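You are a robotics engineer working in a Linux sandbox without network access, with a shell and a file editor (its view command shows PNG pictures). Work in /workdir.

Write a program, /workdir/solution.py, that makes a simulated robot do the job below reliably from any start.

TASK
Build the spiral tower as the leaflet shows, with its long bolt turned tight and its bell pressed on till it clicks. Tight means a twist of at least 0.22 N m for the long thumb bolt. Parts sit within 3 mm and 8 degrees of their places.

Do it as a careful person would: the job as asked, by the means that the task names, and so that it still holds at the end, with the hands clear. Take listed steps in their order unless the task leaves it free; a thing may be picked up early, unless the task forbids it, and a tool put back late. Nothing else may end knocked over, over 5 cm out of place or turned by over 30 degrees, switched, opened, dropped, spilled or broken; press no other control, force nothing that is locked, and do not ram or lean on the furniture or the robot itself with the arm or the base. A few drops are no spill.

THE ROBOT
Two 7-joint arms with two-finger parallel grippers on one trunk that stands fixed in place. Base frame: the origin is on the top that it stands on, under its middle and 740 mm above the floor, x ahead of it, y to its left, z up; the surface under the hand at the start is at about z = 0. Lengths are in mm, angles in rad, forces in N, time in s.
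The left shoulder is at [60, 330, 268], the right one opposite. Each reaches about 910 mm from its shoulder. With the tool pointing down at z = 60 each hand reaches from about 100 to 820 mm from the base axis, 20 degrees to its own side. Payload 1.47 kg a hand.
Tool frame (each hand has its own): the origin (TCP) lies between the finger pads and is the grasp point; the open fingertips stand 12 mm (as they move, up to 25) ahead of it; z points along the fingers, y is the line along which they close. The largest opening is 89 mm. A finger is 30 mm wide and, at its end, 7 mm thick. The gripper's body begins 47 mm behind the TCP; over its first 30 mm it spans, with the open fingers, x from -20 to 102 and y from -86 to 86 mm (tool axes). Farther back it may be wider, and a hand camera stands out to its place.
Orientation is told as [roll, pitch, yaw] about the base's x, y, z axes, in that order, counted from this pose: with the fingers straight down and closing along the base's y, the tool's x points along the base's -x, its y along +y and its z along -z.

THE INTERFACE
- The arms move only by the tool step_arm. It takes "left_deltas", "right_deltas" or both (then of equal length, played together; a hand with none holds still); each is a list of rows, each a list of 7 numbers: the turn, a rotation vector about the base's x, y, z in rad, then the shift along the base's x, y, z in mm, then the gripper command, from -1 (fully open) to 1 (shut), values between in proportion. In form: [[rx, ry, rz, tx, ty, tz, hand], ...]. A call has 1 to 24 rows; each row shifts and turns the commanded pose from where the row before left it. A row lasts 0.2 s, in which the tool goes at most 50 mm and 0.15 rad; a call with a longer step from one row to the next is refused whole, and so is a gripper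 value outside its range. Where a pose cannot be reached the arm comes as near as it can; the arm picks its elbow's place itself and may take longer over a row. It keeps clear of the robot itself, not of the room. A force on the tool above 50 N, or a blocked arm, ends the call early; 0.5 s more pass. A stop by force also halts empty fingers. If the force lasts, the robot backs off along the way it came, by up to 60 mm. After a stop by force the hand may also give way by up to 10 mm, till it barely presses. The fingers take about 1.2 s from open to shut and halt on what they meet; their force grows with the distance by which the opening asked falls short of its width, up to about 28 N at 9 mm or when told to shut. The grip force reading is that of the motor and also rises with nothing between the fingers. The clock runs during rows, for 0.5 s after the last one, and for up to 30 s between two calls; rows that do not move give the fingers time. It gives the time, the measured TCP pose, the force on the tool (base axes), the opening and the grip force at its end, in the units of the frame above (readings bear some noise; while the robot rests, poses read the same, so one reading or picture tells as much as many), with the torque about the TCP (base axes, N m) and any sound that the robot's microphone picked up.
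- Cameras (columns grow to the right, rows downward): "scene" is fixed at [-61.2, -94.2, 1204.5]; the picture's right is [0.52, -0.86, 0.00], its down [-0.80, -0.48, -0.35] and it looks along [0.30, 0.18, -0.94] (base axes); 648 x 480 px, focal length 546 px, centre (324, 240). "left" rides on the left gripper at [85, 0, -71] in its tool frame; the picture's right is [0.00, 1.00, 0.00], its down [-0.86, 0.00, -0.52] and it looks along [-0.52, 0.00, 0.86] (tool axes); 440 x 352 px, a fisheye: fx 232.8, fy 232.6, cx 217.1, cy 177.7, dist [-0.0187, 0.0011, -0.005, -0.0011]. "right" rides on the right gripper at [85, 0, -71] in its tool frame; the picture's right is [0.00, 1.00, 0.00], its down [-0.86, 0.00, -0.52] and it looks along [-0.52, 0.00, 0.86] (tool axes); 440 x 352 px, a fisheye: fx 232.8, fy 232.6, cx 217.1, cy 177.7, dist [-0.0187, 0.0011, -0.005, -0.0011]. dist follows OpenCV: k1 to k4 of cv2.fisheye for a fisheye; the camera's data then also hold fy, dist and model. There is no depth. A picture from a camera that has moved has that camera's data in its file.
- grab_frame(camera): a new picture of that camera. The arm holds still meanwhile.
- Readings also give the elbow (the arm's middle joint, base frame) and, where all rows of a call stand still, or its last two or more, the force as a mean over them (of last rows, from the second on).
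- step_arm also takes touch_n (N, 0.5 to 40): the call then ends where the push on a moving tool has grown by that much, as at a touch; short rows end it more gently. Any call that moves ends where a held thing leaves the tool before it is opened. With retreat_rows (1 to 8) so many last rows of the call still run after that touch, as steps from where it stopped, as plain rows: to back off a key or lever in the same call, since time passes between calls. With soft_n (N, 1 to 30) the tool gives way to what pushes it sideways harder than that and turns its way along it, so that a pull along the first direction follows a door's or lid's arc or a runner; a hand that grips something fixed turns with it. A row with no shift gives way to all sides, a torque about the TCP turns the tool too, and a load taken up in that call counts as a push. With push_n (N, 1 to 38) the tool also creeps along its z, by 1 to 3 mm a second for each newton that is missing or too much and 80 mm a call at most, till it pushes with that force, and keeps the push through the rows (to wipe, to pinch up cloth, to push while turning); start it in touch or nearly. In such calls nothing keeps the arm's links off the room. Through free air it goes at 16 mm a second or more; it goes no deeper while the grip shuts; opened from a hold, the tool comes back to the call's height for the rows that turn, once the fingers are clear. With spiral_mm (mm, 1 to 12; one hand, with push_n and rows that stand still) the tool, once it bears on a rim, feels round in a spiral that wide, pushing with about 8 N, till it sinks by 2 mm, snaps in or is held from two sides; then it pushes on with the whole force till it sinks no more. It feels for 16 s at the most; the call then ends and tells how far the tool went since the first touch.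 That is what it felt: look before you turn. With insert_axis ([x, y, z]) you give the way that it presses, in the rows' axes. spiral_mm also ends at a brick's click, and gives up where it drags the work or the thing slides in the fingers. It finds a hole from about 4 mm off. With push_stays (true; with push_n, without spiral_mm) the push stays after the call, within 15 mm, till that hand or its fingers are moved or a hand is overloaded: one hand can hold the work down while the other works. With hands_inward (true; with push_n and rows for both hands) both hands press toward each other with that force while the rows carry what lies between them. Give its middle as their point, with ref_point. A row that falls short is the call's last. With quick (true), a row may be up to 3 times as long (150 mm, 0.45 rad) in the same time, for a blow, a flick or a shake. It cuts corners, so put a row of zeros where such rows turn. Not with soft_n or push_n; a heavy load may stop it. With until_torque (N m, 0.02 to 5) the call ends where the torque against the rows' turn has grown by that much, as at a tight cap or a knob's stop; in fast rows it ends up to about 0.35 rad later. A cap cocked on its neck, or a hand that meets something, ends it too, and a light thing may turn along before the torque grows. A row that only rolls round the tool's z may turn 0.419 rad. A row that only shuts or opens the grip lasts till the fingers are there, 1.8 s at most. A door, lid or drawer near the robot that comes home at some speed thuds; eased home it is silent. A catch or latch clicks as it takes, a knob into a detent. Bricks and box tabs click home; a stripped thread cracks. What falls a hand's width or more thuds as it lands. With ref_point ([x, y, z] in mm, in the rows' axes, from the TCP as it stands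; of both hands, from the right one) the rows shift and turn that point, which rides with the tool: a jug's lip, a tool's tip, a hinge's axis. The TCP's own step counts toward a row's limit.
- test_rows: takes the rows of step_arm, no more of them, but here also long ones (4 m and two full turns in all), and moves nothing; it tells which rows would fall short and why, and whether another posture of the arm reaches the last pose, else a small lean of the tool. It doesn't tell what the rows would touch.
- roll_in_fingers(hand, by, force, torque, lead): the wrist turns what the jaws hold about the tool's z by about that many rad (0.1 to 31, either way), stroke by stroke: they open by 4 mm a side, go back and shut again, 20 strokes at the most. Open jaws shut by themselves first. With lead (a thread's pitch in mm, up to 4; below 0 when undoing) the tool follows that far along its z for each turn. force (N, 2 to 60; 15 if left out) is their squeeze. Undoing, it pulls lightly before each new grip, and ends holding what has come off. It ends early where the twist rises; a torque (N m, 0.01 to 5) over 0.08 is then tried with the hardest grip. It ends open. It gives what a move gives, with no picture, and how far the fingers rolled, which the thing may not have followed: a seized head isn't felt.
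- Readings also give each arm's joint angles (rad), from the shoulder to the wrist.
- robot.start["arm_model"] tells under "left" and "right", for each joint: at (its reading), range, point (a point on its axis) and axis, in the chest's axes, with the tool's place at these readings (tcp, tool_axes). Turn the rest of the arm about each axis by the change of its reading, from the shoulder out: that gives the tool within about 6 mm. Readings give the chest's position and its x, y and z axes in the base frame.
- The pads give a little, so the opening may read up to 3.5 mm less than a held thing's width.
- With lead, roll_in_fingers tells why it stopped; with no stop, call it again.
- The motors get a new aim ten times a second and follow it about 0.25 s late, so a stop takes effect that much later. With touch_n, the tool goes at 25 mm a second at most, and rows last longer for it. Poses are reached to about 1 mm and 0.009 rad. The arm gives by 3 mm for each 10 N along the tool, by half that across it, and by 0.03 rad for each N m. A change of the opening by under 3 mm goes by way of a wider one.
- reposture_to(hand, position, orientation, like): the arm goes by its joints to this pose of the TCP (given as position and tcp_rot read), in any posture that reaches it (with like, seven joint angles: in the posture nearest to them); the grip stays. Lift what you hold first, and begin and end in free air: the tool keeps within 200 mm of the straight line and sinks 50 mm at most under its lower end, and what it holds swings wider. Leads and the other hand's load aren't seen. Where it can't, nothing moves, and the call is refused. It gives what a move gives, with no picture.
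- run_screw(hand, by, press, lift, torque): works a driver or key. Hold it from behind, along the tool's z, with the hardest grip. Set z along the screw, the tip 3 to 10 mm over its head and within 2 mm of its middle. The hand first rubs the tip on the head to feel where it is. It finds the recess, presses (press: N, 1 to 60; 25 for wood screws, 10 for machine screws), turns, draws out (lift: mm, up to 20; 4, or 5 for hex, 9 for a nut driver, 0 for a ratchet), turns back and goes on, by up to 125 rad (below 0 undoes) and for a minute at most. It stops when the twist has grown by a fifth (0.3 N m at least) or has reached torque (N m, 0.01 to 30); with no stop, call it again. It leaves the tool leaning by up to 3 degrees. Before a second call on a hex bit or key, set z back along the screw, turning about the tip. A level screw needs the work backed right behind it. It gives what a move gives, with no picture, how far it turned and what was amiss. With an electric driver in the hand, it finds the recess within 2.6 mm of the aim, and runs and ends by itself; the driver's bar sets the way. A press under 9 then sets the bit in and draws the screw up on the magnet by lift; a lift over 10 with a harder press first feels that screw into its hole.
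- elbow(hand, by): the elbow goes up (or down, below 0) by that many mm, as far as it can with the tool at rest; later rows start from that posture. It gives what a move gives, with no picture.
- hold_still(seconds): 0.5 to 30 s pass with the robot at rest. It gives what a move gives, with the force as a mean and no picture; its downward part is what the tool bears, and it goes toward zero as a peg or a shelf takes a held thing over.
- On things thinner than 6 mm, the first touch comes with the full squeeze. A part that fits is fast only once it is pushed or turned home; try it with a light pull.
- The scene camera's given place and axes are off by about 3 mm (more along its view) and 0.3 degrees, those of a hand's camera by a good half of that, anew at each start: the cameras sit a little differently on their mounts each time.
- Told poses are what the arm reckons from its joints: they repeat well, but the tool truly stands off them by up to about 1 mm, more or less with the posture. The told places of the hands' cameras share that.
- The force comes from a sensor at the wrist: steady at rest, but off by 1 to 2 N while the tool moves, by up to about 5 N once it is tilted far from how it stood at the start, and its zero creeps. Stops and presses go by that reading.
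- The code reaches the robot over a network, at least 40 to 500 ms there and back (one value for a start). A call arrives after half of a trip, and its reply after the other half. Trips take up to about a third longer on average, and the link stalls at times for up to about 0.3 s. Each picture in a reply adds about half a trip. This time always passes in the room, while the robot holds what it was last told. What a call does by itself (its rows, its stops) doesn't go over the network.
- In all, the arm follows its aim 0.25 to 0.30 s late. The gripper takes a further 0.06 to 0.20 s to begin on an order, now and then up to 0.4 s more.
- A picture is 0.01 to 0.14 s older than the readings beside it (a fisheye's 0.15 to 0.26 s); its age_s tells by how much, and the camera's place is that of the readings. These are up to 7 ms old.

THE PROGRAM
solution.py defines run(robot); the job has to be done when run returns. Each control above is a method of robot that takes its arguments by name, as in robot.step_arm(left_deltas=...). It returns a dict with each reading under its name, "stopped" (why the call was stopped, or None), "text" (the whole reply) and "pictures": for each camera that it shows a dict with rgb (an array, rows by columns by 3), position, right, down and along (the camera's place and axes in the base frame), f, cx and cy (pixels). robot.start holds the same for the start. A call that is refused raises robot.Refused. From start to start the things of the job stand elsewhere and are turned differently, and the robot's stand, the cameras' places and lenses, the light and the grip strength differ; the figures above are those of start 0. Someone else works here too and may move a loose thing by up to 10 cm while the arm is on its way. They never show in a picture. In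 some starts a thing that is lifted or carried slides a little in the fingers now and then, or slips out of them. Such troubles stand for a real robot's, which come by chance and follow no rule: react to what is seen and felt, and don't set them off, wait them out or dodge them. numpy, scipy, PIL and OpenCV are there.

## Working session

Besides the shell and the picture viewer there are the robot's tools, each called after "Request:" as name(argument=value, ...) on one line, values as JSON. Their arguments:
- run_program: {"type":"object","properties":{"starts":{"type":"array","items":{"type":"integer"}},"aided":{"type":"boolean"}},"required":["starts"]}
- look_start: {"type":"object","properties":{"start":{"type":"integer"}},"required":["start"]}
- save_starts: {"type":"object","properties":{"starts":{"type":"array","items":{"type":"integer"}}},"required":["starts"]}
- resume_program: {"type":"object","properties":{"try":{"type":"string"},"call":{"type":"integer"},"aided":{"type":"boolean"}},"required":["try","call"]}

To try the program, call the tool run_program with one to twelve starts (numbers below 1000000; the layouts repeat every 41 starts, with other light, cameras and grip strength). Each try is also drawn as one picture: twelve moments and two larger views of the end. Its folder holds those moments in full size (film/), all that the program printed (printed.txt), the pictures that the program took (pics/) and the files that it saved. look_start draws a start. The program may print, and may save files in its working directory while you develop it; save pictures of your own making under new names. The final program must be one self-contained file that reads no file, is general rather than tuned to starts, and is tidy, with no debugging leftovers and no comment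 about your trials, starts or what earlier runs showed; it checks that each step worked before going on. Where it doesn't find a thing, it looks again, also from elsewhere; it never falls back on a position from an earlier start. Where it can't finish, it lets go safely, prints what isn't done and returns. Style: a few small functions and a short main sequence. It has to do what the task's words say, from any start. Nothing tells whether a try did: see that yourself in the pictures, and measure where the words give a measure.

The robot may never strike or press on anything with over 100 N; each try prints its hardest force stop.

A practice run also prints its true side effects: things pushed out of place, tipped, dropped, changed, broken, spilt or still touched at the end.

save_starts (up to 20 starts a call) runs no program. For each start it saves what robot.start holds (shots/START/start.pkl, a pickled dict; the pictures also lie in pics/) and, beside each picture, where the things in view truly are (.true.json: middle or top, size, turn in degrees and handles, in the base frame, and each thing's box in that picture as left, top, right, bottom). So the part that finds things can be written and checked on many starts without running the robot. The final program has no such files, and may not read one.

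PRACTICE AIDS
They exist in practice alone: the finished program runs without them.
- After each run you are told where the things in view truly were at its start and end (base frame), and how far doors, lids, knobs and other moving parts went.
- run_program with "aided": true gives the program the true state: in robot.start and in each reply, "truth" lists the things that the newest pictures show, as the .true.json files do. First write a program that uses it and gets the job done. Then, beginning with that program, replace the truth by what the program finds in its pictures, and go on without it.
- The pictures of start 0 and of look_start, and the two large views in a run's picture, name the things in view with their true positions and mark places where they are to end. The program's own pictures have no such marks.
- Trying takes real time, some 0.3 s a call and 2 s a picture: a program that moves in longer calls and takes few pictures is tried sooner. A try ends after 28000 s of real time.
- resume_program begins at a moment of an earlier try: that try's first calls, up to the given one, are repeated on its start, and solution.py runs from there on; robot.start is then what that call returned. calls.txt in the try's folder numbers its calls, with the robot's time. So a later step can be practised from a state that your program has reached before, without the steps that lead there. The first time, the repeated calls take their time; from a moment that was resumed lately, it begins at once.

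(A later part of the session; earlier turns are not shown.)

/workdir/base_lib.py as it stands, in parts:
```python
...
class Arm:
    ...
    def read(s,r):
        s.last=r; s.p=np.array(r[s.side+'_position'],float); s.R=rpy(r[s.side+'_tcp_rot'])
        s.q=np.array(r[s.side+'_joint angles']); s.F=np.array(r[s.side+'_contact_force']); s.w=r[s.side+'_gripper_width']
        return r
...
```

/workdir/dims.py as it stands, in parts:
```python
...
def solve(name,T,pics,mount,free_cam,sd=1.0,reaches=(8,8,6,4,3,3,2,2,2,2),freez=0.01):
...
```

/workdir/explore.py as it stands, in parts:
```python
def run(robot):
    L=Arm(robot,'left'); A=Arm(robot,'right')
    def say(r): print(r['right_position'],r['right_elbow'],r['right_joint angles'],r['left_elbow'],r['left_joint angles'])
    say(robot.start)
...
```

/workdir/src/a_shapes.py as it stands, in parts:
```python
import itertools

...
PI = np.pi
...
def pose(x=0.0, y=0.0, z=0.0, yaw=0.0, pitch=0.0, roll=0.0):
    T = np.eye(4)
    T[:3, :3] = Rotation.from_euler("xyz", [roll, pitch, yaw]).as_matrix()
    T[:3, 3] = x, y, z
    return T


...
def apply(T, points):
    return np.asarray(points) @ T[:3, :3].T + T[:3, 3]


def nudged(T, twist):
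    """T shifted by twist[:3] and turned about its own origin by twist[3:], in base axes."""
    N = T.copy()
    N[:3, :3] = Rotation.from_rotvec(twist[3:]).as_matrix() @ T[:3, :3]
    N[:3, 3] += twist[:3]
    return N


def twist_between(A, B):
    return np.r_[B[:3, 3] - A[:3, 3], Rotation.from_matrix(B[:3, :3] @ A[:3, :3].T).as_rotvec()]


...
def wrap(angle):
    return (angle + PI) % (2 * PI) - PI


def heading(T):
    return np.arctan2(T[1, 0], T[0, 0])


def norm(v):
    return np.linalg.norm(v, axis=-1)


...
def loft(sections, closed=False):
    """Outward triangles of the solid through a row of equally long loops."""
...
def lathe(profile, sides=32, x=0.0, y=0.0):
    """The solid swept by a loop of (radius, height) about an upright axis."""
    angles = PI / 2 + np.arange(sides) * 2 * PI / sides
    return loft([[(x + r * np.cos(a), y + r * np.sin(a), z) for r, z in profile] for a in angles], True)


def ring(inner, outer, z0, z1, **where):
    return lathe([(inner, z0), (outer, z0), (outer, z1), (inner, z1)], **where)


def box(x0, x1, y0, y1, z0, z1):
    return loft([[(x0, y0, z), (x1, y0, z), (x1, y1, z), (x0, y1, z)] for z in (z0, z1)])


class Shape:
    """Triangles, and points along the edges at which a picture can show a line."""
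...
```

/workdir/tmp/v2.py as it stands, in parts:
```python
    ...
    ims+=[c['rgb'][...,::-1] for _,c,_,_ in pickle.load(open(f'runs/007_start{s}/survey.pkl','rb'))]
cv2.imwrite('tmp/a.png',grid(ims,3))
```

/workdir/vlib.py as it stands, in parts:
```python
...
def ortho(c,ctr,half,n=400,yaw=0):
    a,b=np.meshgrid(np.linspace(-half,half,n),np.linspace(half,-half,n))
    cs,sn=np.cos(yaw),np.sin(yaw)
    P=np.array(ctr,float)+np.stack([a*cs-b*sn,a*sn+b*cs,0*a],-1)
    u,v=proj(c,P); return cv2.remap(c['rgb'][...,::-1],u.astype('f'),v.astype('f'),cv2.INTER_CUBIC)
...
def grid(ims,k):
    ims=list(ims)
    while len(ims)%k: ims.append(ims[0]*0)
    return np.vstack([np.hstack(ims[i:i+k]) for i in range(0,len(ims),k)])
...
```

```bash
cd /workdir
cat > src/b_parts.py <<'E'


# ---------------------------------------------------------------- the parts

def hexagon(across, bore, z0, z1, x=0.0, y=0.0):
    """A bored hexagonal boss whose flats face along x."""
    sections = []
    for i in range(24):
        angle, outer = PI / 2 + i * PI / 12, across / 2 / np.cos((i % 4 - 2) * PI / 12)
        sections.append([(x + r * np.cos(angle), y + r * np.sin(angle), z)
                         for r, z in ((bore, z0), (outer, z0), (outer, z1), (bore, z1))])
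    return loft(sections, True)


def board(length, width, height, corner=8.0):
    outline = [(sx * (length / 2 - corner) + corner * np.cos(a), sy * (width / 2 - corner) + corner * np.sin(a))
               for k, (sx, sy) in enumerate([(1, 1), (-1, 1), (-1, -1), (1, -1)])
               for a in (k + np.linspace(0, 1, 5)) * PI / 2]
    return loft([[(x, y, z) for x, y in outline] for z in (0, height)])


def half_turn(r0, r1, z0, z1):
    """A strip that sinks by one ramp's height on its way round the -x side."""
    return loft([[(-r * np.sin(PI * t), r * np.cos(PI * t), z + RAMP_RISE * (1 - t))
                  for r, z in ((r0, z0), (r1, z0), (r1, z1), (r0, z1))] for t in np.linspace(0, 1, 19)])


def trough(y0, y1, z0, z1):
    """A strip that slopes along the chute."""
    return loft([[(x, y, z + fall) for y, z in ((y0, z0), (y1, z0), (y1, z1), (y0, z1))]
                 for x, fall in ((-32.7, 0), (32.7, -4.8))])


def all_round(z, depth, width, count=12):
    return [Grip((0, 0, z), PI * i / count, depth, width) for i in range(count)]


class Grip(NamedTuple):
    """Where the pads meet a part: their middle, the way they close, how far they reach past it."""
    point: tuple
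    angle: float
    depth: float
    width: float


class Kind(NamedTuple):
    name: str
    colour: str
    shape: Shape
    turns: int          # how often it looks the same in a full turn; 0 for a round part
    grips: list = []
    socket: float = 4.5  # how deep it goes onto or into its seat


RAMP_RISE, BOARD_TOP, TRAY_FLOOR = 12.0, 22.0, 4.0
TOWER, WELL = pose(-40, 13, BOARD_TOP), pose(60, -32, BOARD_TOP)
RING = pose(yaw=2 * PI / 3) @ pose(45.5)

BASE = Kind("base", "wood", Shape(
    board(224, 156, BOARD_TOP), apply(TOWER, hexagon(21.4, 3.1, 0, 4.5)),
    box(-18.55, 0.55, -36.7, -27.3, BOARD_TOP, 26.4), apply(WELL, ring(4.7, 9.5, 0, 6)), spacing=2), 1)
DRUM = Kind("foot drum", "orange", Shape(ring(4.5, 19.8, 0, 25.5), hexagon(21.6, 4.5, 25.5, 30)), 6,
            all_round(20, 7, 39.5))
CUP = Kind("catch cup", "white", Shape(
    lathe([(10, 0), (34.3, 0), (34.3, 15), (31.2, 15), (31.2, 3), (10, 3)], 48)), 0, all_round(10, 6, 68), 6)
CHUTE = Kind("chute", "orange", Shape(
    trough(-10.6, -8, 24, 34), trough(8, 10.6, 24, 34), trough(-9, 9, 24.2, 26.5), box(-18, 12, -10, 10, 0, 21)), 1,
    [Grip((0, 0, 26), PI / 2, 8, 21)])
GREEN = Kind("green ramp", "green", Shape(
    ring(10.5, 17.6, 0, RAMP_RISE), hexagon(21.6, 4.5, RAMP_RISE, 16.5),
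    half_turn(34.5, 37, 0, 10.3), half_turn(53, 55.5, 0, 10.3), half_turn(35.5, 54.5, 0.3, 2),
    *[apply(pose(yaw=a), box(16, 35, -4.2, 4.2, 7.9, 11.9)) for a in (5 * PI / 6, 7 * PI / 6)]), 1,
    [Grip((0, 0, 14.5), PI * i / 3, 2.3, 21.6) for i in range(3)])
WHITE = GREEN._replace(name="white ramp", colour="white")
BRACKET = Kind("funnel bracket", "orange", Shape(
    ring(3.3, 17.2, 0, 22), apply(RING, box(-30, -12, -7.5, 7.5, 18, 22)), apply(RING, ring(9.4, 14.7, 18, 22))), 1,
    [Grip((0, 0, 16), PI / 6 + a, 7, 34) for a in (0, 0.3, -0.3)])
COLLAR = Kind("brass collar", "brass", Shape(ring(3.5, 13.2, 0, 8)), 0, all_round(5, 3.5, 26.3), 0)
BOLT = Kind("thumb bolt", "steel", Shape(
    lathe([(0, 0), (2.2, 0), (2.2, 5), (3, 6), (3, 141), (0, 141)], 16), lathe([(0, 141), (16, 141), (16, 158), (0, 158)])), 0,
    all_round(149, 8, 33), 135)
POST = Kind("bell post", "black", Shape(
    lathe([(0, 0), (4.3, 0), (4.3, 12), (6.6, 12), (6.6, 35), (2.7, 35), (2.7, 42.5), (0, 42.5)], 24)), 0,
    all_round(29, 6, 13.7), 12)
FUNNEL = Kind("funnel", "white", Shape(
    lathe([(7, 0), (8.8, 0), (8.8, 8), (24, 24), (24, 32), (21.3, 32), (21.3, 25), (7, 10)])), 0,
    all_round(28, 6, 48), 8)
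BELL = Kind("bell", "brass", Shape(
    lathe([(0, 7), (15, 7), (15, 0), (16.5, 0), (16.5, 5), (15.7, 9.5), (13.8, 13.5), (10.5, 17), (5.7, 19.5),
           (5.7, 30), (0, 30)])), 0, all_round(26, 5, 12.2), 7)
KINDS = [BASE, DRUM, CUP, CHUTE, GREEN, WHITE, BRACKET, COLLAR, BOLT, POST, FUNNEL, BELL]
E
sed -i 's/^import itertools$/import itertools\nfrom typing import NamedTuple/' src/a_shapes.py
cat > dev.py <<'E'
"""offline helpers: loads the sources and survey data"""
import pickle,glob,os,time,sys
for f in sorted(glob.glob('/workdir/src/*.py')): exec(compile(open(f).read(),f,'exec'))
import vlib
np.set_printoptions(precision=2,suppress=True,linewidth=170)
TRUTH=pickle.load(open('/workdir/truth.pkl','rb'))
def surveys():
    return {int(f.split('start')[1].split('/')[0]):[c for _,c,_,_ in pickle.load(open(f,'rb'))] for f in sorted(glob.glob('/workdir/runs/00[78]_*/survey.pkl'))}
E
cat > tmp/c1.py <<'E'
from dev import *
import matplotlib; matplotlib.use('Agg'); import matplotlib.pyplot as plt
fig,ax=plt.subplots(3,4,figsize=(15,10))
for a,(s,pics) in zip(ax.flat,surveys().items()):
    px=np.concatenate([cv2.GaussianBlur(p['rgb'],(0,0),.8)[10:200:2,50:390:2].reshape(-1,3) for p in pics[1:]]).astype(float)+8
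    L=np.log(px); a.scatter(L[:,0]-L[:,2],L[:,1]-(L[:,0]+L[:,2])/2,c=np.clip((px-8)/255,0,1),s=1,linewidths=0); a.set_title(s); a.set_xlim(-1.5,2.5); a.set_ylim(-.4,1.2); a.set_facecolor('#fdf'); a.grid()
plt.tight_layout(); plt.savefig('tmp/a.png',dpi=90)
E
PYTHONPATH=. python tmp/c1.py
```

```text
Traceback (most recent call last):
  File "/workdir/tmp/c1.py", line 1, in <module>
    from dev import *
  File "/workdir/dev.py", line 3, in <module>
    for f in sorted(glob.glob('/workdir/src/*.py')): exec(compile(open(f).read(),f,'exec'))
                                                     ~~~~^^^^^^^^^^^^^^^^^^^^^^^^^^^^^^^^^^
  File "/workdir/src/a_shapes.py", line 4, in <module>
    import cv2
ModuleNotFoundError: No module named 'cv2'
```

```bash
cd /workdir; echo $PYTHONPATH; cat > py <<'E'
#!/bin/bash
cd /workdir; PYTHONPATH=/workdir:$PYTHONPATH exec python "$@"
E
chmod +x py; ./py tmp/c1.py
```

```text
  File "/workdir/tmp/c1.py", line 2, in <module>
    import matplotlib; matplotlib.use('Agg'); import matplotlib.pyplot as plt
    ^^^^^^^^^^^^^^^^^
ModuleNotFoundError: No module named 'matplotlib'
```

```bash
cd /workdir; cat > tmp/c1.py <<'E'
from dev import *
ims=[]
for s,pics in surveys().items():
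    px=np.concatenate([cv2.GaussianBlur(p['rgb'],(0,0),.8)[10:200,50:390].reshape(-1,3) for p in pics[1:]]).astype(float)+8
    L=np.log(px); im=np.full((240,400,3),(255,220,255),np.uint8)
    u=((L[:,0]-L[:,2]+1.5)*100).astype(int).clip(0,399); v=((1.2-(L[:,1]-(L[:,0]+L[:,2])/2))*150).astype(int).clip(0,239)
    im[v,u]=(px-8)[:,::-1]; im[:,0::50]//=2; im[0::30]//=2; cv2.putText(im,str(s),(5,20),0,.6,(0,0,0)); ims.append(im)
cv2.imwrite('tmp/a.png',vlib.grid(ims,3))
E
python tmp/c1.py
```

```text
(no output)
```

View /workdir/tmp/a.png

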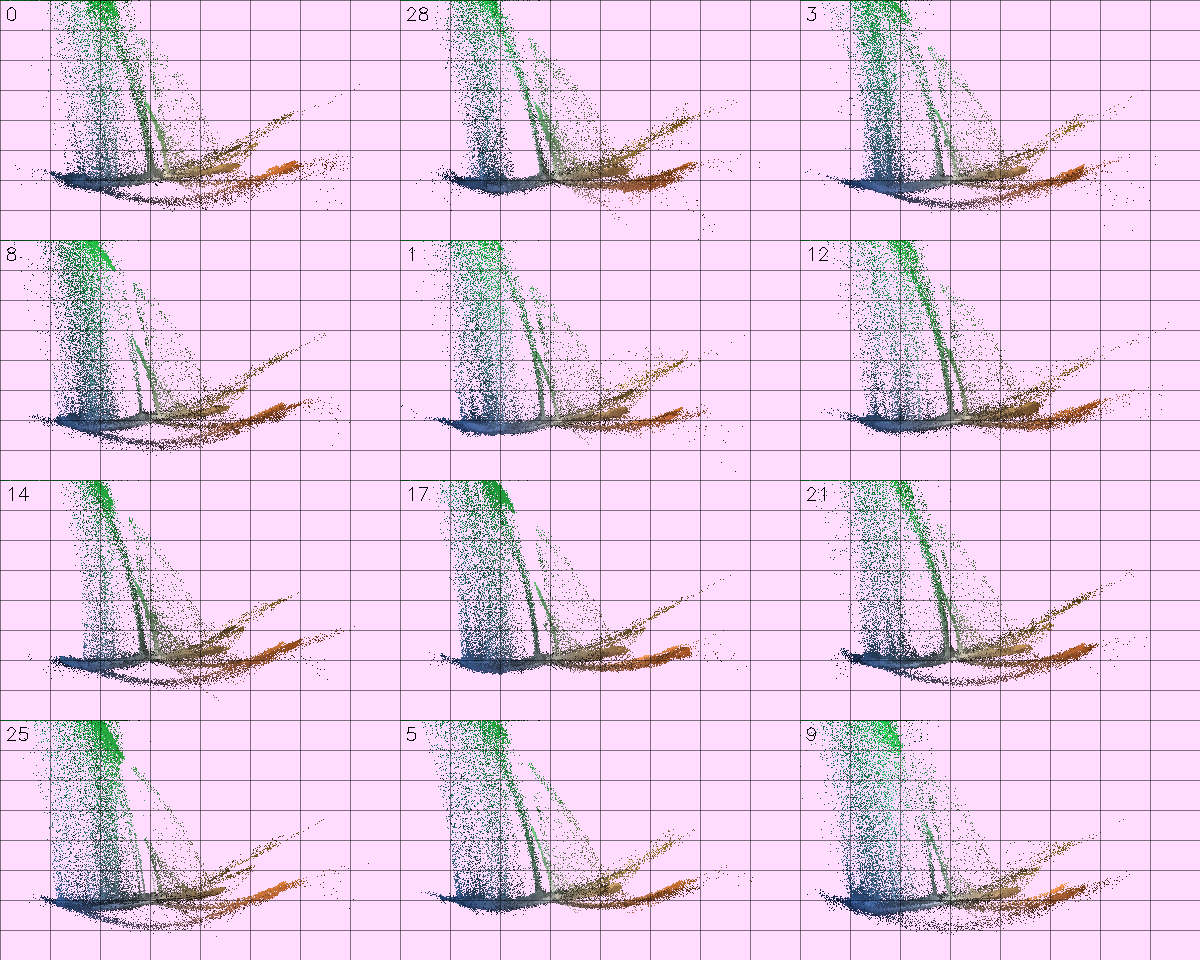

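```bash
cd /workdir; cat > src/c_vision.py <<'E'


# ---------------------------------------------------------------- pictures

class View:
    """A picture from a hand's fisheye camera; hidden holds triangles that block its sight."""

    def __init__(self, picture, mount, hidden=()):
        self.lens, self.hidden = picture, list(hidden)
        self.told = np.eye(4)
        axes = np.column_stack([picture[k] for k in ("right", "down", "along")])
        self.told[:3, :3] = Rotation.from_matrix(axes).as_matrix()
        self.told[:3, 3] = picture["position"]
        self.frame = self.told @ mount
        self.rgb = cv2.GaussianBlur(picture["rgb"].astype(np.float32), (0, 0), 0.6)
        self.tone = 40 * np.log(self.rgb + 40)
        gy, gx = np.gradient(self.tone, axis=(0, 1))
        xx, xy, yy = (cv2.GaussianBlur((a * b).sum(2), (0, 0), 0.7) for a, b in ((gx, gx), (gx, gy), (gy, gy)))
        self.grain = np.dstack([xx - yy, 2 * xy]) / (xx + yy + 4)[..., None]

    @property
    def eye(self):
        return self.frame[:3, 3]

    def project(self, points):
        p = (points - self.eye) @ self.frame[:3, :3]
        r = np.maximum(norm(p[..., :2]), 1e-9)
        angle = np.minimum(np.arctan2(r, p[..., 2]), 1.3)
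        bent = angle * np.polyval([*self.lens["dist"][::-1], 1], angle ** 2)
        scale = (bent / r)[..., None] * (self.lens["f"], self.lens["fy"])
        return p[..., :2] * scale + (self.lens["cx"], self.lens["cy"])

    def shows(self, pixels):
        off = pixels - (self.lens["cx"], self.lens["cy"])
        return (norm(off) < 222) & np.all((pixels > 3) & (pixels < np.array(self.rgb.shape[1::-1]) - 4), -1)

    def covered(self, points, tris):
        """Which of the points lie behind one of the triangles."""
        tris = tris - self.eye
        tris = tris[np.linalg.det(tris) < -1e-3]
        rays = (points - self.eye) * (1 - 0.6 / norm(points - self.eye))[:, None]
        a, b, c = np.linalg.inv(tris).transpose(2, 0, 1).astype(np.float32) @ rays.T.astype(np.float32)
        return ((a > 0) & (b > 0) & (c > 0) & (a + b + c > 1)).any(0)

    def edges(self, shape, T):
        """Indices of the shape's edge points that can be seen when it stands at T."""
        rays = shape.points - apply(inv(T), self.eye)
        left, right = np.sum(rays * shape.left, 1) < 0, np.sum(rays * shape.right, 1) < 0
        index = np.flatnonzero((left ^ right) | (left & shape.sharp))
        index = index[self.shows(self.project(apply(T, shape.points[index])))]
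        for tris in [*self.hidden, apply(T, shape.tris)]:
            index = index[~self.covered(apply(T, shape.points[index]), tris)]
        return index

    def across(self, shape, T, index):
        """Pixels of edge points, and the picture's unit vectors across those edges."""
        pixels = self.project(apply(T, shape.points[index]))
        along = self.project(apply(T, shape.points[index] + 0.5 * shape.tangents[index])) - pixels
        return pixels, along[:, ::-1] * (1, -1) / np.maximum(norm(along), 1e-6)[:, None]

    def agreement(self, pixels, normals):
        """Mean over edge points of how clearly the picture shows a line of their direction (up to 1)."""
        grain = cv2.remap(self.grain, pixels.astype(np.float32), None, cv2.INTER_LINEAR)
        nx, ny = normals.T
        return np.sum(grain[..., 0] * (nx * nx - ny * ny) + grain[..., 1] * 2 * nx * ny, -1) / (len(nx) + 10)

    def gaps(self, pixels, normals, reach):
        """How far across each edge the picture's own line lies, and the weight that it deserves."""
        steps = np.arange(-reach - 1, reach + 1.01, 0.5)
        spots = pixels[:, None] + steps[:, None] * normals[:, None]
        along = (normals[:, ::-1] * (1, -1))[:, None]
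        tone = sum(cv2.remap(self.tone, (spots + k * along).astype(np.float32), None, cv2.INTER_CUBIC)
                   for k in (-1, 0, 1)) / 3
        slope = norm(tone[:, 2:] - tone[:, :-2])
        before, peak, after = slope[:, :-2], slope[:, 1:-1], slope[:, 2:]
        clear = peak ** 2 / (peak ** 2 + 4.0) * ((peak >= before) & (peak > after))
        gap = steps[2:-2] + 0.25 * (before - after) / np.minimum(before - 2 * peak + after, -1e-6)
        best = np.arange(len(pixels)), np.argmax(clear * np.exp(-2 * (steps[2:-2] / reach) ** 2), 1)
        gap = np.clip(gap[best], -reach, reach)
        return gap, clear[best] / (1 + (gap / (0.35 * reach)) ** 2) ** 2

    def equations(self, shape, T, reach):
        """For each visible edge point: its place, pixels moved per mm of shift, gap and weight."""
        index = self.edges(shape, T)
        if not len(index):
            return np.zeros((0, 3)), np.zeros((0, 3)), np.zeros(0), np.zeros(0)
        points = apply(T, shape.points[index])
        pixels, normals = self.across(shape, T, index)
        slope = np.stack([np.sum((self.project(points + 0.1 * e) - pixels) * normals, 1) / 0.1
                          for e in np.eye(3)], 1)
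        return (points, slope, *self.gaps(pixels, normals, reach))


def match(view, shape, T):
    """How well the picture shows the shape at T, from about 0 to 1."""
    index = view.edges(shape, T)
    if not len(index):
        return 0.0
    pixels, normals = view.across(shape, T, index)
    return view.agreement(pixels[None], normals)[0]


def shuffle(view, shape, T, span, turn, ways=np.eye(3)[:2]):
    """The best pose on a grid of shifts along two ways and of turns about the upright."""
    index = view.edges(shape, T)
    if not len(index):
        return T
    shifts = np.array(list(itertools.product(np.linspace(-span, span, 15), repeat=2))) @ ways
    best = []
    for angle in np.linspace(-turn, turn, 7 if turn else 1):
        turned = nudged(T, [0, 0, 0, 0, 0, angle])
        pixels = view.project(apply(turned, shape.points[index]) + shifts[:, None])
        scores = view.agreement(pixels, view.across(shape, turned, index)[1])
        best.append((scores.max(), *shifts[scores.argmax()], 0, 0, angle))
    return nudged(T, max(best)[1:])


def refine(views, shape, T, doubt, expected=None, reaches=(4, 3, 3, 2, 2, 2)):
    """The pose at which the shape's edges lie on the pictures' lines.

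    doubt tells how far (mm and rad, base axes) it may be from the expected pose."""
    expected = T if expected is None else expected
    stiffness = np.diag(1 / np.square(doubt))
    for reach in reaches:
        H, b = stiffness.copy(), stiffness @ twist_between(T, expected)
        for view in views:
            points, slope, gap, weight = view.equations(shape, T, reach)
            J = np.c_[slope, np.cross(points - T[:3, 3], slope)]
            H += J.T @ (J * weight[:, None])
            b += J.T @ (weight * gap)
        T = nudged(T, np.linalg.solve(H, b))
    return T


def calibrate(views, shape, T):
    """How a camera really sits on its hand, and where the shape lies, from views all round it."""
    doubt = np.array([30, 30, 0.5, 1e-3, 1e-3, 0.3, 3, 3, 3, 0.007, 0.007, 0.007])
    total = np.zeros(12)
    for reach in (10, 8, 8, 6, 6, 4, 3, 3, 2, 2):
        H, b = np.diag(1 / doubt ** 2), -total / doubt ** 2
        for view in views:
            view.frame = view.told @ nudged(np.eye(4), total[6:])
            points, slope, gap, weight = view.equations(shape, T, reach)
            axes = view.frame[:3, :3]
            J = np.c_[slope, np.cross(points - T[:3, 3], slope),
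                      -slope @ axes, -np.cross(points - view.eye, slope) @ axes]
            H += J.T @ (J * weight[:, None])
            b += J.T @ (weight * gap)
        step = np.linalg.solve(H, b)
        T, total = nudged(T, step[:6]), total + step
    return nudged(np.eye(4), total[6:]), T
E
cat > src/d_find.py <<'E'


# ---------------------------------------------------------------- finding things from above

CELL, MAP_LEVEL = 2.0, 8.0
MAP_CORNER, MAP_SIZE = np.array([-200.0, -1100.0]), np.array([1200, 2100])


def fill(canvas, polygons, values):
    for polygon, value in zip(np.round(np.asarray(polygons)[..., ::-1] * 8).astype(np.int32), values):
        cv2.fillConvexPoly(canvas, polygon, value, cv2.LINE_8, 3)
    return canvas


def square(size):
    return np.ones((int(size) // 2 * 2 + 1,) * 2, np.uint8)


def ramp_up(value, low, high):
    return np.clip((value - low) / (high - low), 0, 1)


class Plan:
    """A view laid flat on the table, with how surely each cell shows each colour."""

    def __init__(self, view):
        self.view = view
        cells = np.moveaxis(np.indices((MAP_SIZE / CELL).astype(int)), 0, -1)
        self.places = np.dstack([cells * CELL + MAP_CORNER, np.full(cells.shape[:2], MAP_LEVEL)])
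        pixels = view.project(self.places)
        self.steep = (view.eye[2] - MAP_LEVEL) / norm(self.places - view.eye)
        self.seen = view.shows(pixels) & (self.steep > 0.45)
        for tris in view.hidden:
            self.seen[self.seen] = ~view.covered(self.places[self.seen], tris)
        self.seen = cv2.erode(self.seen.astype(np.uint8), square(5)) > 0
        r, g, b = np.log(cv2.remap(view.rgb, pixels.astype(np.float32), None, cv2.INTER_LINEAR) + 8).transpose(2, 0, 1)
        self.warmth, self.light = r - b, (r + g + b) / 3
        self.colours = {name: sure * self.seen for name, sure in self.sort(r - b, g - (r + b) / 2).items()}

    def sort(self, warm, green):
        grey = ramp_up(warm, -0.4, -0.2) * ramp_up(warm, 0.45, 0.3) * ramp_up(green, 0.3, 0.15)
        table = self.seen & (grey > 0.9) & (warm < 0.02)
        plain = np.where(table, self.light, np.quantile(self.light[table], 0.4) if table.any() else 5.0)
        ground = cv2.blur(cv2.morphologyEx(plain.astype(np.float32), cv2.MORPH_OPEN, square(37)), (15, 15))
        around = cv2.medianBlur((self.light * 40).astype(np.uint8), 27) / 40
        near = cv2.medianBlur((self.light * 40).astype(np.uint8), 9) / 40
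        gold = ramp_up(green - 0.13 * warm, 0.03, 0.07) * ramp_up(warm, 0.2, 0.4) * ramp_up(green - warm, 0, -0.2)
        orange = np.maximum(ramp_up(warm, 0.75, 0.95), ramp_up(warm, 0.25, 0.5) * ramp_up(green, 0.03, -0.02))
        return {"green": ramp_up(green, 0.4, 0.7) * ramp_up(green - warm, 0, 0.2),
                "blue": ramp_up(warm, -0.3, -0.45) * ramp_up(green, 0.3, 0.15),
                "brass": gold,
                "orange": orange * (1 - gold),
                "wood": ramp_up(warm, 0.25, 0.4) * ramp_up(warm, 1.1, 0.95) * ramp_up(green, 0.25, 0.18),
                "white": grey * ramp_up(self.light - ground, 0.12, 0.35),
                "black": ramp_up(around - self.light, 0.35, 0.65) * ramp_up(abs(warm), 0.65, 0.4) * (green < 0.3),
                "steel": ramp_up(abs(self.light - near), 0.05, 0.25) * ramp_up(warm, -0.55, -0.35) * (warm < 0.3)}

    def cast(self, points):
        """The cells at which these points appear."""
        eye = self.view.eye
        flat = eye[:2] + (points[..., :2] - eye[:2]) * (eye[2] - MAP_LEVEL) / (eye[2] - points[..., 2:])
        return (flat - MAP_CORNER) / CELL

    def outline(self, tris, corner, size):
        """The share of each cell of a window that the triangles cover."""
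        tris = tris[np.linalg.det(tris - self.view.eye) < 0]
        fine = fill(np.zeros(np.multiply(size, 3), np.uint8), (self.cast(tris) - corner) * 3 + 1, itertools.repeat(1))
        return cv2.resize(fine.astype(np.float32), tuple(size[::-1]), interpolation=cv2.INTER_AREA)

    def erase(self, shape, T):
        """Takes a thing that is accounted for out of the colours."""
        tris = apply(T, shape.tris)
        taken = fill(np.zeros(self.seen.shape, np.uint8), self.cast(tris), itertools.repeat(1))
        free = cv2.dilate(taken, square(5)) == 0
        for sure in self.colours.values():
            sure *= free

    def blobs(self, colour):
        """Middle and half size (cells) of each patch of a colour."""
        mask = cv2.morphologyEx((self.colours[colour] > 0.5).astype(np.uint8), cv2.MORPH_CLOSE, square(3))
        stats = cv2.connectedComponentsWithStats(mask)[2][1:]
        return [(np.array([top + h // 2, left + w // 2]), max(w, h) // 2, area)
                for left, top, w, h, area in stats if area * CELL ** 2 > 70]

    def best_pose(self, kind, rest, middle, half):
        """The pose near a patch that explains most of its colour, and the area explained (mm2)."""
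        coats = kind.coats or [(kind.colour, kind.shape.tris)]
        anchor = apply(rest, coats[0][1].reshape(-1, 3))
        anchor = (anchor.min(0) + anchor.max(0)) / 2
        eye = self.view.eye
        spot = eye[:2] + (middle * CELL + MAP_CORNER - eye[:2]) * (eye[2] - anchor[2]) / (eye[2] - MAP_LEVEL)
        centred = pose(-anchor[0], -anchor[1]) @ rest
        size = norm(apply(centred, kind.shape.corners)[:, :2]).max()
        span = 2 * PI / (kind.turns or 1) if kind.turns or abs(rest[2, 2]) < 0.99 else 0
        options = []
        for yaw in np.linspace(0, span, int(span * min(size, 100) / 6) + 1, endpoint=False):
            T = pose(*spot, 0, yaw) @ centred
            cells = self.cast(apply(T, kind.shape.corners))
            corner = np.floor(cells.min(0)).astype(int) - 1
            extent = np.ceil(cells.max(0)).astype(int) + 2 - corner
            slack = half // 2 + 4
            if np.any(corner < slack) or np.any(corner + extent + slack > self.seen.shape):
                continue
            window = tuple(slice(c - slack, c + e + slack) for c, e in zip(corner, extent))
            gain = sum(cv2.matchTemplate((self.colours[colour][window] - 0.4 * self.seen[window]).astype(np.float32),
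                                         self.outline(apply(T, tris), corner, extent), cv2.TM_CCORR)
                       for colour, tris in coats)
            shift = (np.array(np.unravel_index(gain.argmax(), gain.shape)) - slack) * CELL
            options.append((gain.max() * CELL ** 2 * self.steep[tuple(middle)] ** 2, pose(*shift) @ T))
        return max(options, key=lambda option: option[0], default=(0, rest))
E
python - <<'E'
import re
s=open('/workdir/src/b_parts.py').read()
s=s.replace("""    socket: float = 4.5  # how deep it goes onto or into its seat
""","""    socket: float = 4.5  # how deep it goes onto or into its seat
    coats: list = []     # colour and triangles of each piece, where it has more than one colour
""")
s=s.replace('''BOLT = Kind("thumb bolt", "steel", Shape(
    lathe([(0, 0), (2.2, 0), (2.2, 5), (3, 6), (3, 141), (0, 141)], 16), lathe([(0, 141), (16, 141), (16, 158), (0, 158)])), 0,
    all_round(149, 8, 33), 135)''','''SHAFT = lathe([(0, 0), (2.2, 0), (2.2, 5), (3, 6), (3, 141), (0, 141)], 16)
KNOB = lathe([(0, 141), (16, 141), (16, 158), (0, 158)], 24)
BOLT = Kind("thumb bolt", "black", Shape(SHAFT, KNOB), 0, all_round(149, 8, 33), 135,
            [("black", KNOB), ("steel", SHAFT)])''')
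open('/workdir/src/b_parts.py','w').write(s)
E
cat > src/e_arm.py <<'E'


# ---------------------------------------------------------------- the arms

DOWN = np.diag([-1.0, 1.0, -1.0, 1.0])
FULLY_OPEN = 89.0
CAMERA = np.array([85.0, 0.0, -71.0])


def fingertip(opening):
    """How far the fingers reach ahead of the TCP; they swing forward as they close."""
    return np.sqrt(55 ** 2 - (35.5 - (FULLY_OPEN - opening) / 2) ** 2) - 30


def finger_boxes(opening):
    """Pad, rib and knuckle of both fingers, as (x0, x1, y0, y1, z0, z1) in the tool frame."""
    tip, y = fingertip(opening), opening / 2
    one = [(-15, 15, y, y + 7, tip - 40, tip), (-7, 7, y + 7, y + 14, tip - 45, tip - 9),
           (-19, 19, y, y + 42, -80, tip - 42)]
    return one + [(x0, x1, -y1, -y0, z0, z1) for x0, x1, y0, y1, z0, z1 in one]


PALM, CAMERA_BOX, WRIST_BOX = (-42, 42, -62, 62, -250, -62), (40, 104, -25, 25, -110, -48), (-78, -40, -25, 25, -180, -120)


def hand_tris(T, opening):
    return apply(T, np.concatenate([box(*b) for b in finger_boxes(opening) + [PALM]]))
E
cat > tmp/c2.py <<'E'
from dev import *
COLS=np.concatenate([lathe([(0,0),(68,0),(68,20),(56,20),(56,260),(0,260)],12,60,y) for y in (-330,330)]+[lathe([(0,0),(65,0),(65,170),(0,170)],12,0,0)])
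def views(s):
    f=glob.glob(f'runs/00[78]_start{s}/survey.pkl')[0]; out=[]
    for side,c,p,R in pickle.load(open(f,'rb')):
        T=np.eye(4); T[:3,:3]=R; T[:3,3]=p; out.append(View(c,np.eye(4),[hand_tris(T,89),COLS]))
    return out
PAL=dict(green=(0,200,0),blue=(160,60,0),brass=(0,255,255),orange=(0,110,255),wood=(70,100,130),white=(255,255,255),black=(255,0,255))
def show(p):
    im=np.dstack([p.seen*50.]*3)
    for k in ('blue','wood','green','orange','brass','white','black'): a=p.colours[k][...,None]; im=im*(1-a)+a*PAL[k]
    return im.astype('uint8')
if __name__=='__main__':
    ims=[]
    for s,ks in ((3,(1,2,4,5)),(28,(0,1,3,4)),(1,(1,2,3,4))):
        v=views(s)
        for k in ks:
            t=time.time(); p=Plan(v[k]); j=int((v[k].eye[1]+1100)/2); ims.append(show(p)[100:480,j-170:j+170])
    print(time.time()-t); cv2.imwrite('tmp/a.png',vlib.grid(ims,4))
E
python tmp/c2.py
```

```text
0.2569460868835449
```

View /workdir/tmp/a.png

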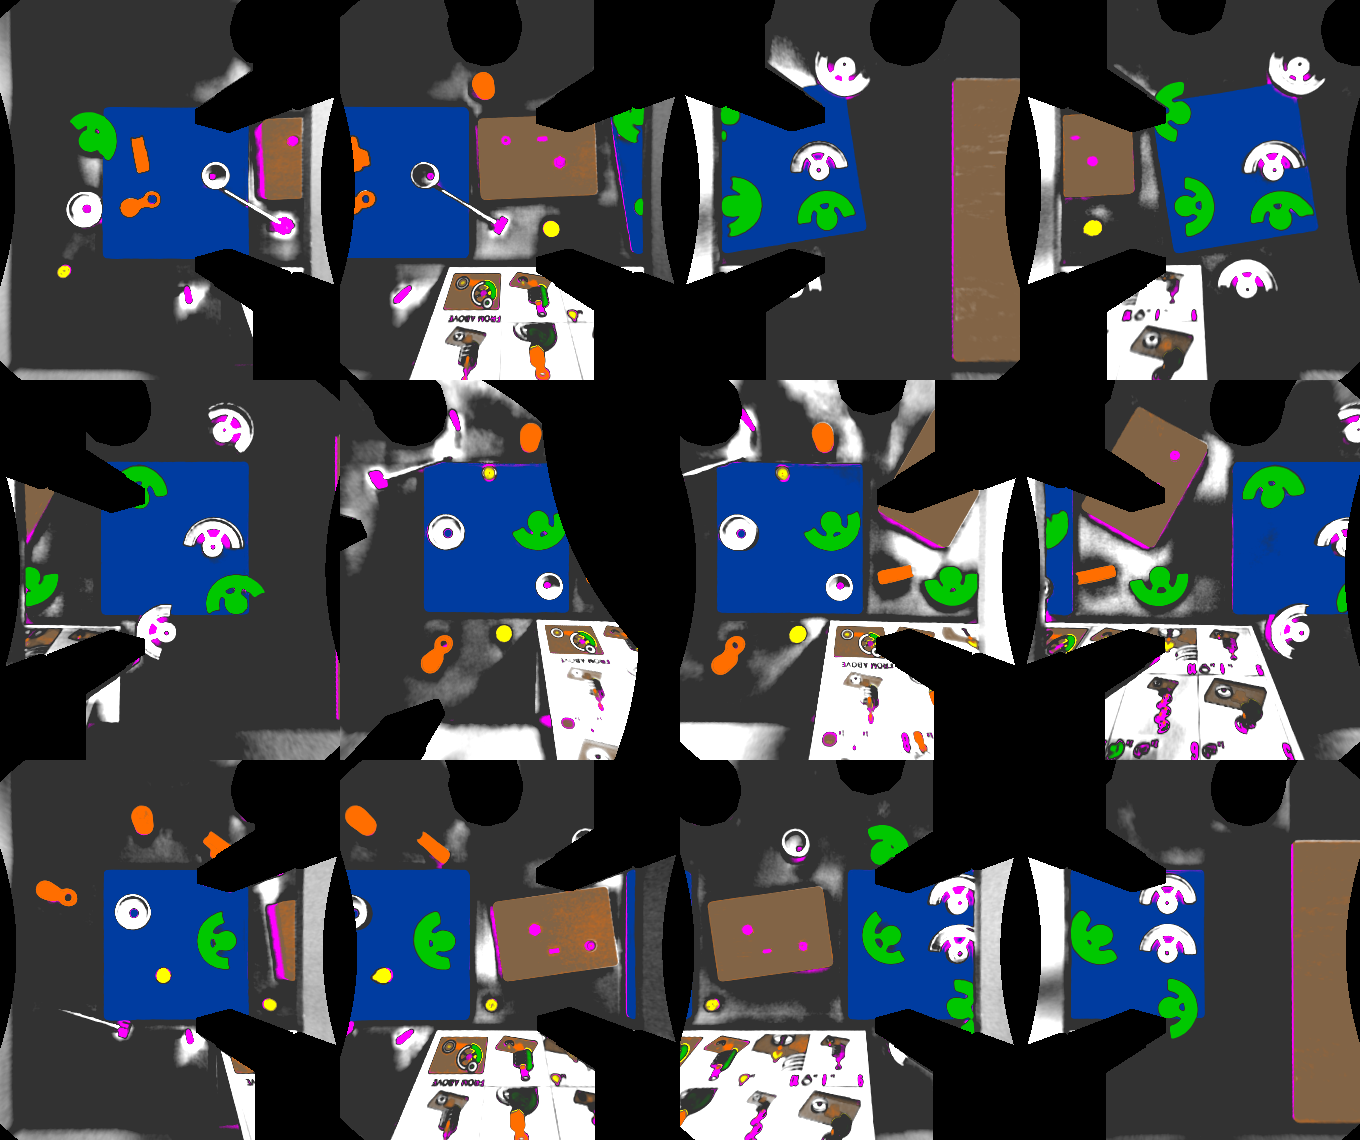

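```bash
cd /workdir; python - <<'E'
s=open('src/d_find.py').read()
a=s.index("        table = self.seen & (grey"); b=s.index("        gold =")
s=s[:a]+'''        table = self.seen & (grey > 0.9) & (warm < 0)
        if table.sum() < 500:
            table = self.seen
        ground = median(np.where(table, self.light, np.median(self.light[table])), 71)
        around, near = median(self.light, 27), median(self.light, 9)
'''+s[b:]
s=s.replace('''def ramp_up(''','''def median(light, size):
    return cv2.medianBlur((light * 45).astype(np.uint8), size) / 45


def ramp_up(''')
s=s.replace('''"white": grey * ramp_up(self.light - ground, 0.12, 0.35),''','''"white": grey * ramp_up(self.light - ground, 0.05, 0.3),
                "wall": ramp_up(cv2.blur(warm, (3, 3)) - np.median(warm[table]), 0.03, 0.09),''')
open('src/d_find.py','w').write(s)
s=open('src/e_arm.py').read()
s=s.replace("(-42, 42, -62, 62, -250, -62)","(-38, 38, -62, 62, -250, -45)")
open('src/e_arm.py','w').write(s)
E
cat > tmp/c3.py <<'E'
from tmp.c2 import *
ims=[]
for s in (0,3,8,28,1,5,9,12,14,17,21,25):
    ps=[Plan(v) for v in views(s)]
    W=sum(p.seen*p.steep**6 for p in ps)+1e-9
    m=lambda k:sum(p.colours[k]*p.steep**6 for p in ps)/W
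    im=np.dstack([m('white'),m('wall')*.8+.2*(W>1e-6),m('white')])*255
    ims.append(cv2.resize(im[80:520,50:950].astype('uint8'),None,fx=.5,fy=.5,interpolation=cv2.INTER_AREA))
cv2.imwrite('tmp/a.png',vlib.grid(ims,3))
E
python tmp/c3.py
```

```text
(no output)
```

View /workdir/tmp/a.png

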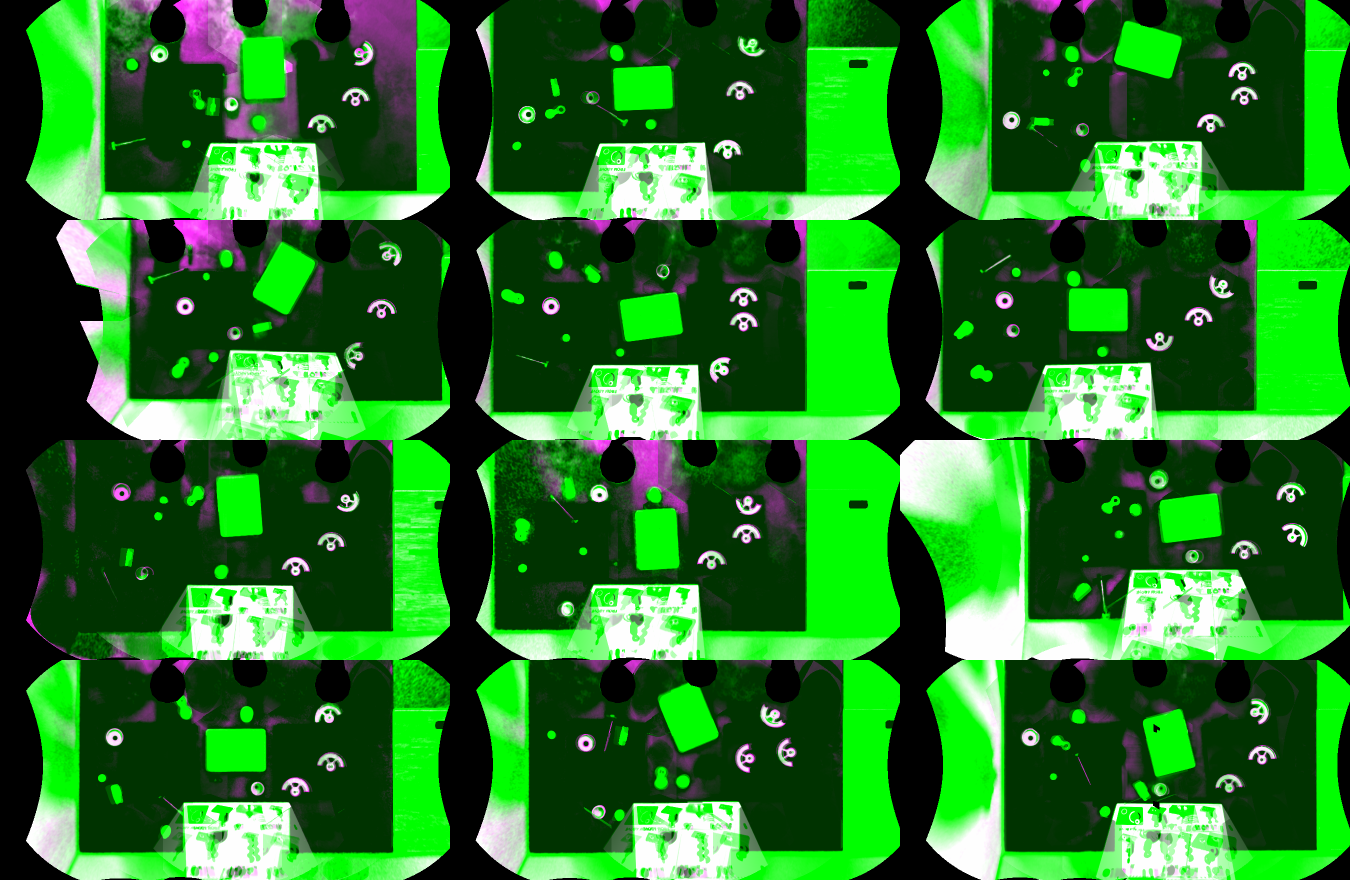

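```bash
cd /workdir; python - <<'E'
s=open('src/d_find.py').read()
s=s.replace('''        table = self.seen & (grey > 0.9) & (warm < 0)
        if table.sum() < 500:
            table = self.seen
''','''        table = self.seen & (grey > 0.9)
        table = table & (warm < np.quantile(warm[table], 0.3) + 0.06) if table.sum() > 500 else self.seen
''')
s=s.replace(''',
                "wall": ramp_up(cv2.blur(warm, (3, 3)) - np.median(warm[table]), 0.03, 0.09),''',',')
s+='''

def border(plans, axis, start, end):
    """The first long straight line met on the bare table from start toward end along a base axis."""
    votes = count = 0
    for plan in plans:
        busy = sum(plan.colours[c] for c in ("blue", "green", "orange")) > 0.3
        bare = plan.seen & (cv2.dilate(busy.astype(np.uint8), square(9)) == 0) & (plan.places[..., 0] > 150)
        bare &= (plan.places[..., 0] < 650) if axis else (abs(plan.places[..., 1]) < 600)
        step = sum(weight * abs(np.roll(a, 1, axis) - np.roll(a, -1, axis))
                   for weight, a in ((1, plan.light), (2, plan.warmth)))
        step = cv2.dilate(step, np.ones((1, 3) if axis else (3, 1)))
        votes, count = votes + np.sum(bare & (step > 0.12), 1 - axis), count + bare.sum(1 - axis)
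    places = np.arange(len(count)) * CELL + MAP_CORNER[axis]
    lines = places[(votes > 0.75 * count + 20) & ((places - start) * (places - end) < 0)]
    return min(lines, key=lambda line: abs(line - start), default=None)


def find_leaflet(plans):
    """Where the lower edge of the leaflet stands: the broad pale patch at the far side of the table."""
    paper = sum(p.colours["white"] * p.steep for p in plans) / (sum(p.seen * p.steep for p in plans) + 1e-6)
    half = int(LEAFLET_WIDTH / 2 / CELL)
    pattern = np.full((30, 2 * half + 40), -1, np.float32)
    pattern[15:, 20:-20] = 1
    score = cv2.filter2D(paper.astype(np.float32), -1, pattern)
    score *= (abs(plans[0].places[..., 0] - 520) < 110) & (abs(plans[0].places[..., 1]) < 400)
    return pose(*plans[0].places[np.unravel_index(score.argmax(), score.shape)][:2])


def sightings(plan, kind, rests):
    """(area explained, pose) for each place in a plan at which the kind could lie."""
    found, colours = [], plan.colours
    plan.colours = {name: sure.copy() for name, sure in colours.items()}
    least = 0.12 * np.prod(np.sort(np.ptp((kind.coats or [(0, kind.shape.tris)])[0][1].reshape(-1, 3), axis=0))[1:])
    for _ in range(3):
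        new = [sorted((plan.best_pose(kind, rest, middle, half) for rest in rests), key=lambda option: -option[0])
               for middle, half, area in plan.blobs(kind.colour) if area * CELL ** 2 > least]
        new = [options for options in new if options[0][0] > 0.3 * least]
        for options in new:
            found += options
            plan.erase(kind.shape, options[0][1])
        if not new:
            break
    plan.colours = colours
    return found
'''
open('src/d_find.py','w').write(s)
s=open('src/b_parts.py').read()
s=s.replace('''BASE = Kind("base", "wood", Shape(
    board(224, 156, BOARD_TOP), apply(TOWER, hexagon(21.4, 3.1, 0, 4.5)),
    box(-18.55, 0.55, -36.7, -27.3, BOARD_TOP, 26.4), apply(WELL, ring(4.7, 9.5, 0, 6)), spacing=2), 1)''',
'''BOARD = board(224, 156, BOARD_TOP)
BOSSES = np.concatenate([apply(TOWER, hexagon(21.4, 3.1, 0, 4.5)), box(-18.55, 0.55, -36.7, -27.3, BOARD_TOP, 26.4),
                         apply(WELL, ring(4.7, 9.5, 0, 6))])
BASE = Kind("base", "wood", Shape(BOARD, BOSSES, spacing=2), 1, coats=[("wood", BOARD), ("black", BOSSES)])''')
s+='''
LEAFLET_WIDTH, LEAFLET_LEAN = 400.0, 0.52
LEAFLET = np.concatenate([apply(pose(pitch=LEAFLET_LEAN), box(0, 5, -LEAFLET_WIDTH / 2, LEAFLET_WIDTH / 2, z, z + 15))
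                          for z in range(0, 305, 15)])
TRAY = Kind("tray", "blue", Shape(box(-146, 146, -150, 150, 0, TRAY_FLOOR), spacing=4), 2)
'''
open('src/b_parts.py','w').write(s)
E
cat > tmp/c4.py <<'E'
from tmp.c2 import *
ims=[]
for s in (0,3,8,28,1,5,9,12,14,17,21,25):
    vs=views(s); ps=[Plan(v) for v in vs]; L=find_leaflet(ps)
    for v in vs: v.hidden.append(apply(L@pose(pitch=LEAFLET_LEAN),box(-5,5,-208,208,-5,315)))
    ps=[Plan(v) for v in vs]
    print(s,L[:2,3],border(ps,1,-440,-1000),[border([p],1,-440,-1000) for p in ps[1:3]],border(ps,1,380,1000),border(ps,0,620,900))
    t=time.time()
    f=sorted([(g,k,T) for k,p in enumerate(ps) for g,T in sightings(p,TRAY,[np.eye(4)]) if T[1,3]<0],key=lambda x:-x[0])
    g,k,T=f[0]; T=refine(vs,TRAY.shape,T,[9,9,.01,1e-5,1e-5,.1]); yaw=wrap(2*heading(T))/2; print('   tray',T[:2,3],round(np.degrees(yaw),1),round(time.time()-t,1))
    if len(ims)<8: im=vlib.ortho(vs[k].lens,[*T[:2,3],4],175,351,yaw); im=vlib.gam(im).copy(); im[25::50,::4]=255; im[::4,25::50]=255; ims.append(im)
cv2.imwrite('tmp/a.png',vlib.grid(ims,4))
E
python tmp/c4.py
```

```text
0 [532.  66.] None [np.float64(-578.0), None] 662.0 None
   tray [ 367.02 -259.7 ] 89.0 1.2
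3 [ 532. -180.] None [None, None] 422.0 None
   tray [ 365.09 -510.25] 89.2 0.8
8 [526.  30.] -628.0 [np.float64(-628.0), None] 614.0 None
   tray [ 364.65 -310.96] -89.1 1.1
28 [482. 118.] None [None, np.float64(-478.0)] 764.0 678.0
   tray [ 314.64 -160.1 ] 88.9 0.9
1 [ 540. -208.] None [None, None] 422.0 None
   tray [ 368.55 -511.4 ] -89.3 0.8
5 [ 534. -196.] None [None, None] 422.0 None
   tray [ 366.37 -511.86] 89.7 0.8
9 [542. -26.] -676.0 [np.float64(-676.0), None] 566.0 None
   tray [ 363.88 -361.56] -89.2 0.9
12 [ 540. -206.] None [None, None] 422.0 None
   tray [ 364.56 -511.44] -89.0 0.9
14 [480. 180.] -482.0 [np.float64(-482.0), np.float64(-478.0)] 768.0 None
   tray [ 309.04 -167.52] -89.1 0.8
17 [530. -36.] -676.0 [np.float64(-676.0), None] 566.0 None
   tray [ 368.38 -363.67] -88.5 1.0
21 [528. -36.] -680.0 [np.float64(-680.0), None] 566.0 None
   tray [ 357.96 -369.6 ] 88.4 1.1
25 [534.  90.] -578.0 [np.float64(-578.0), np.float64(-576.0)] 662.0 None
   tray [ 364.21 -262.38] -88.6 1.2
```

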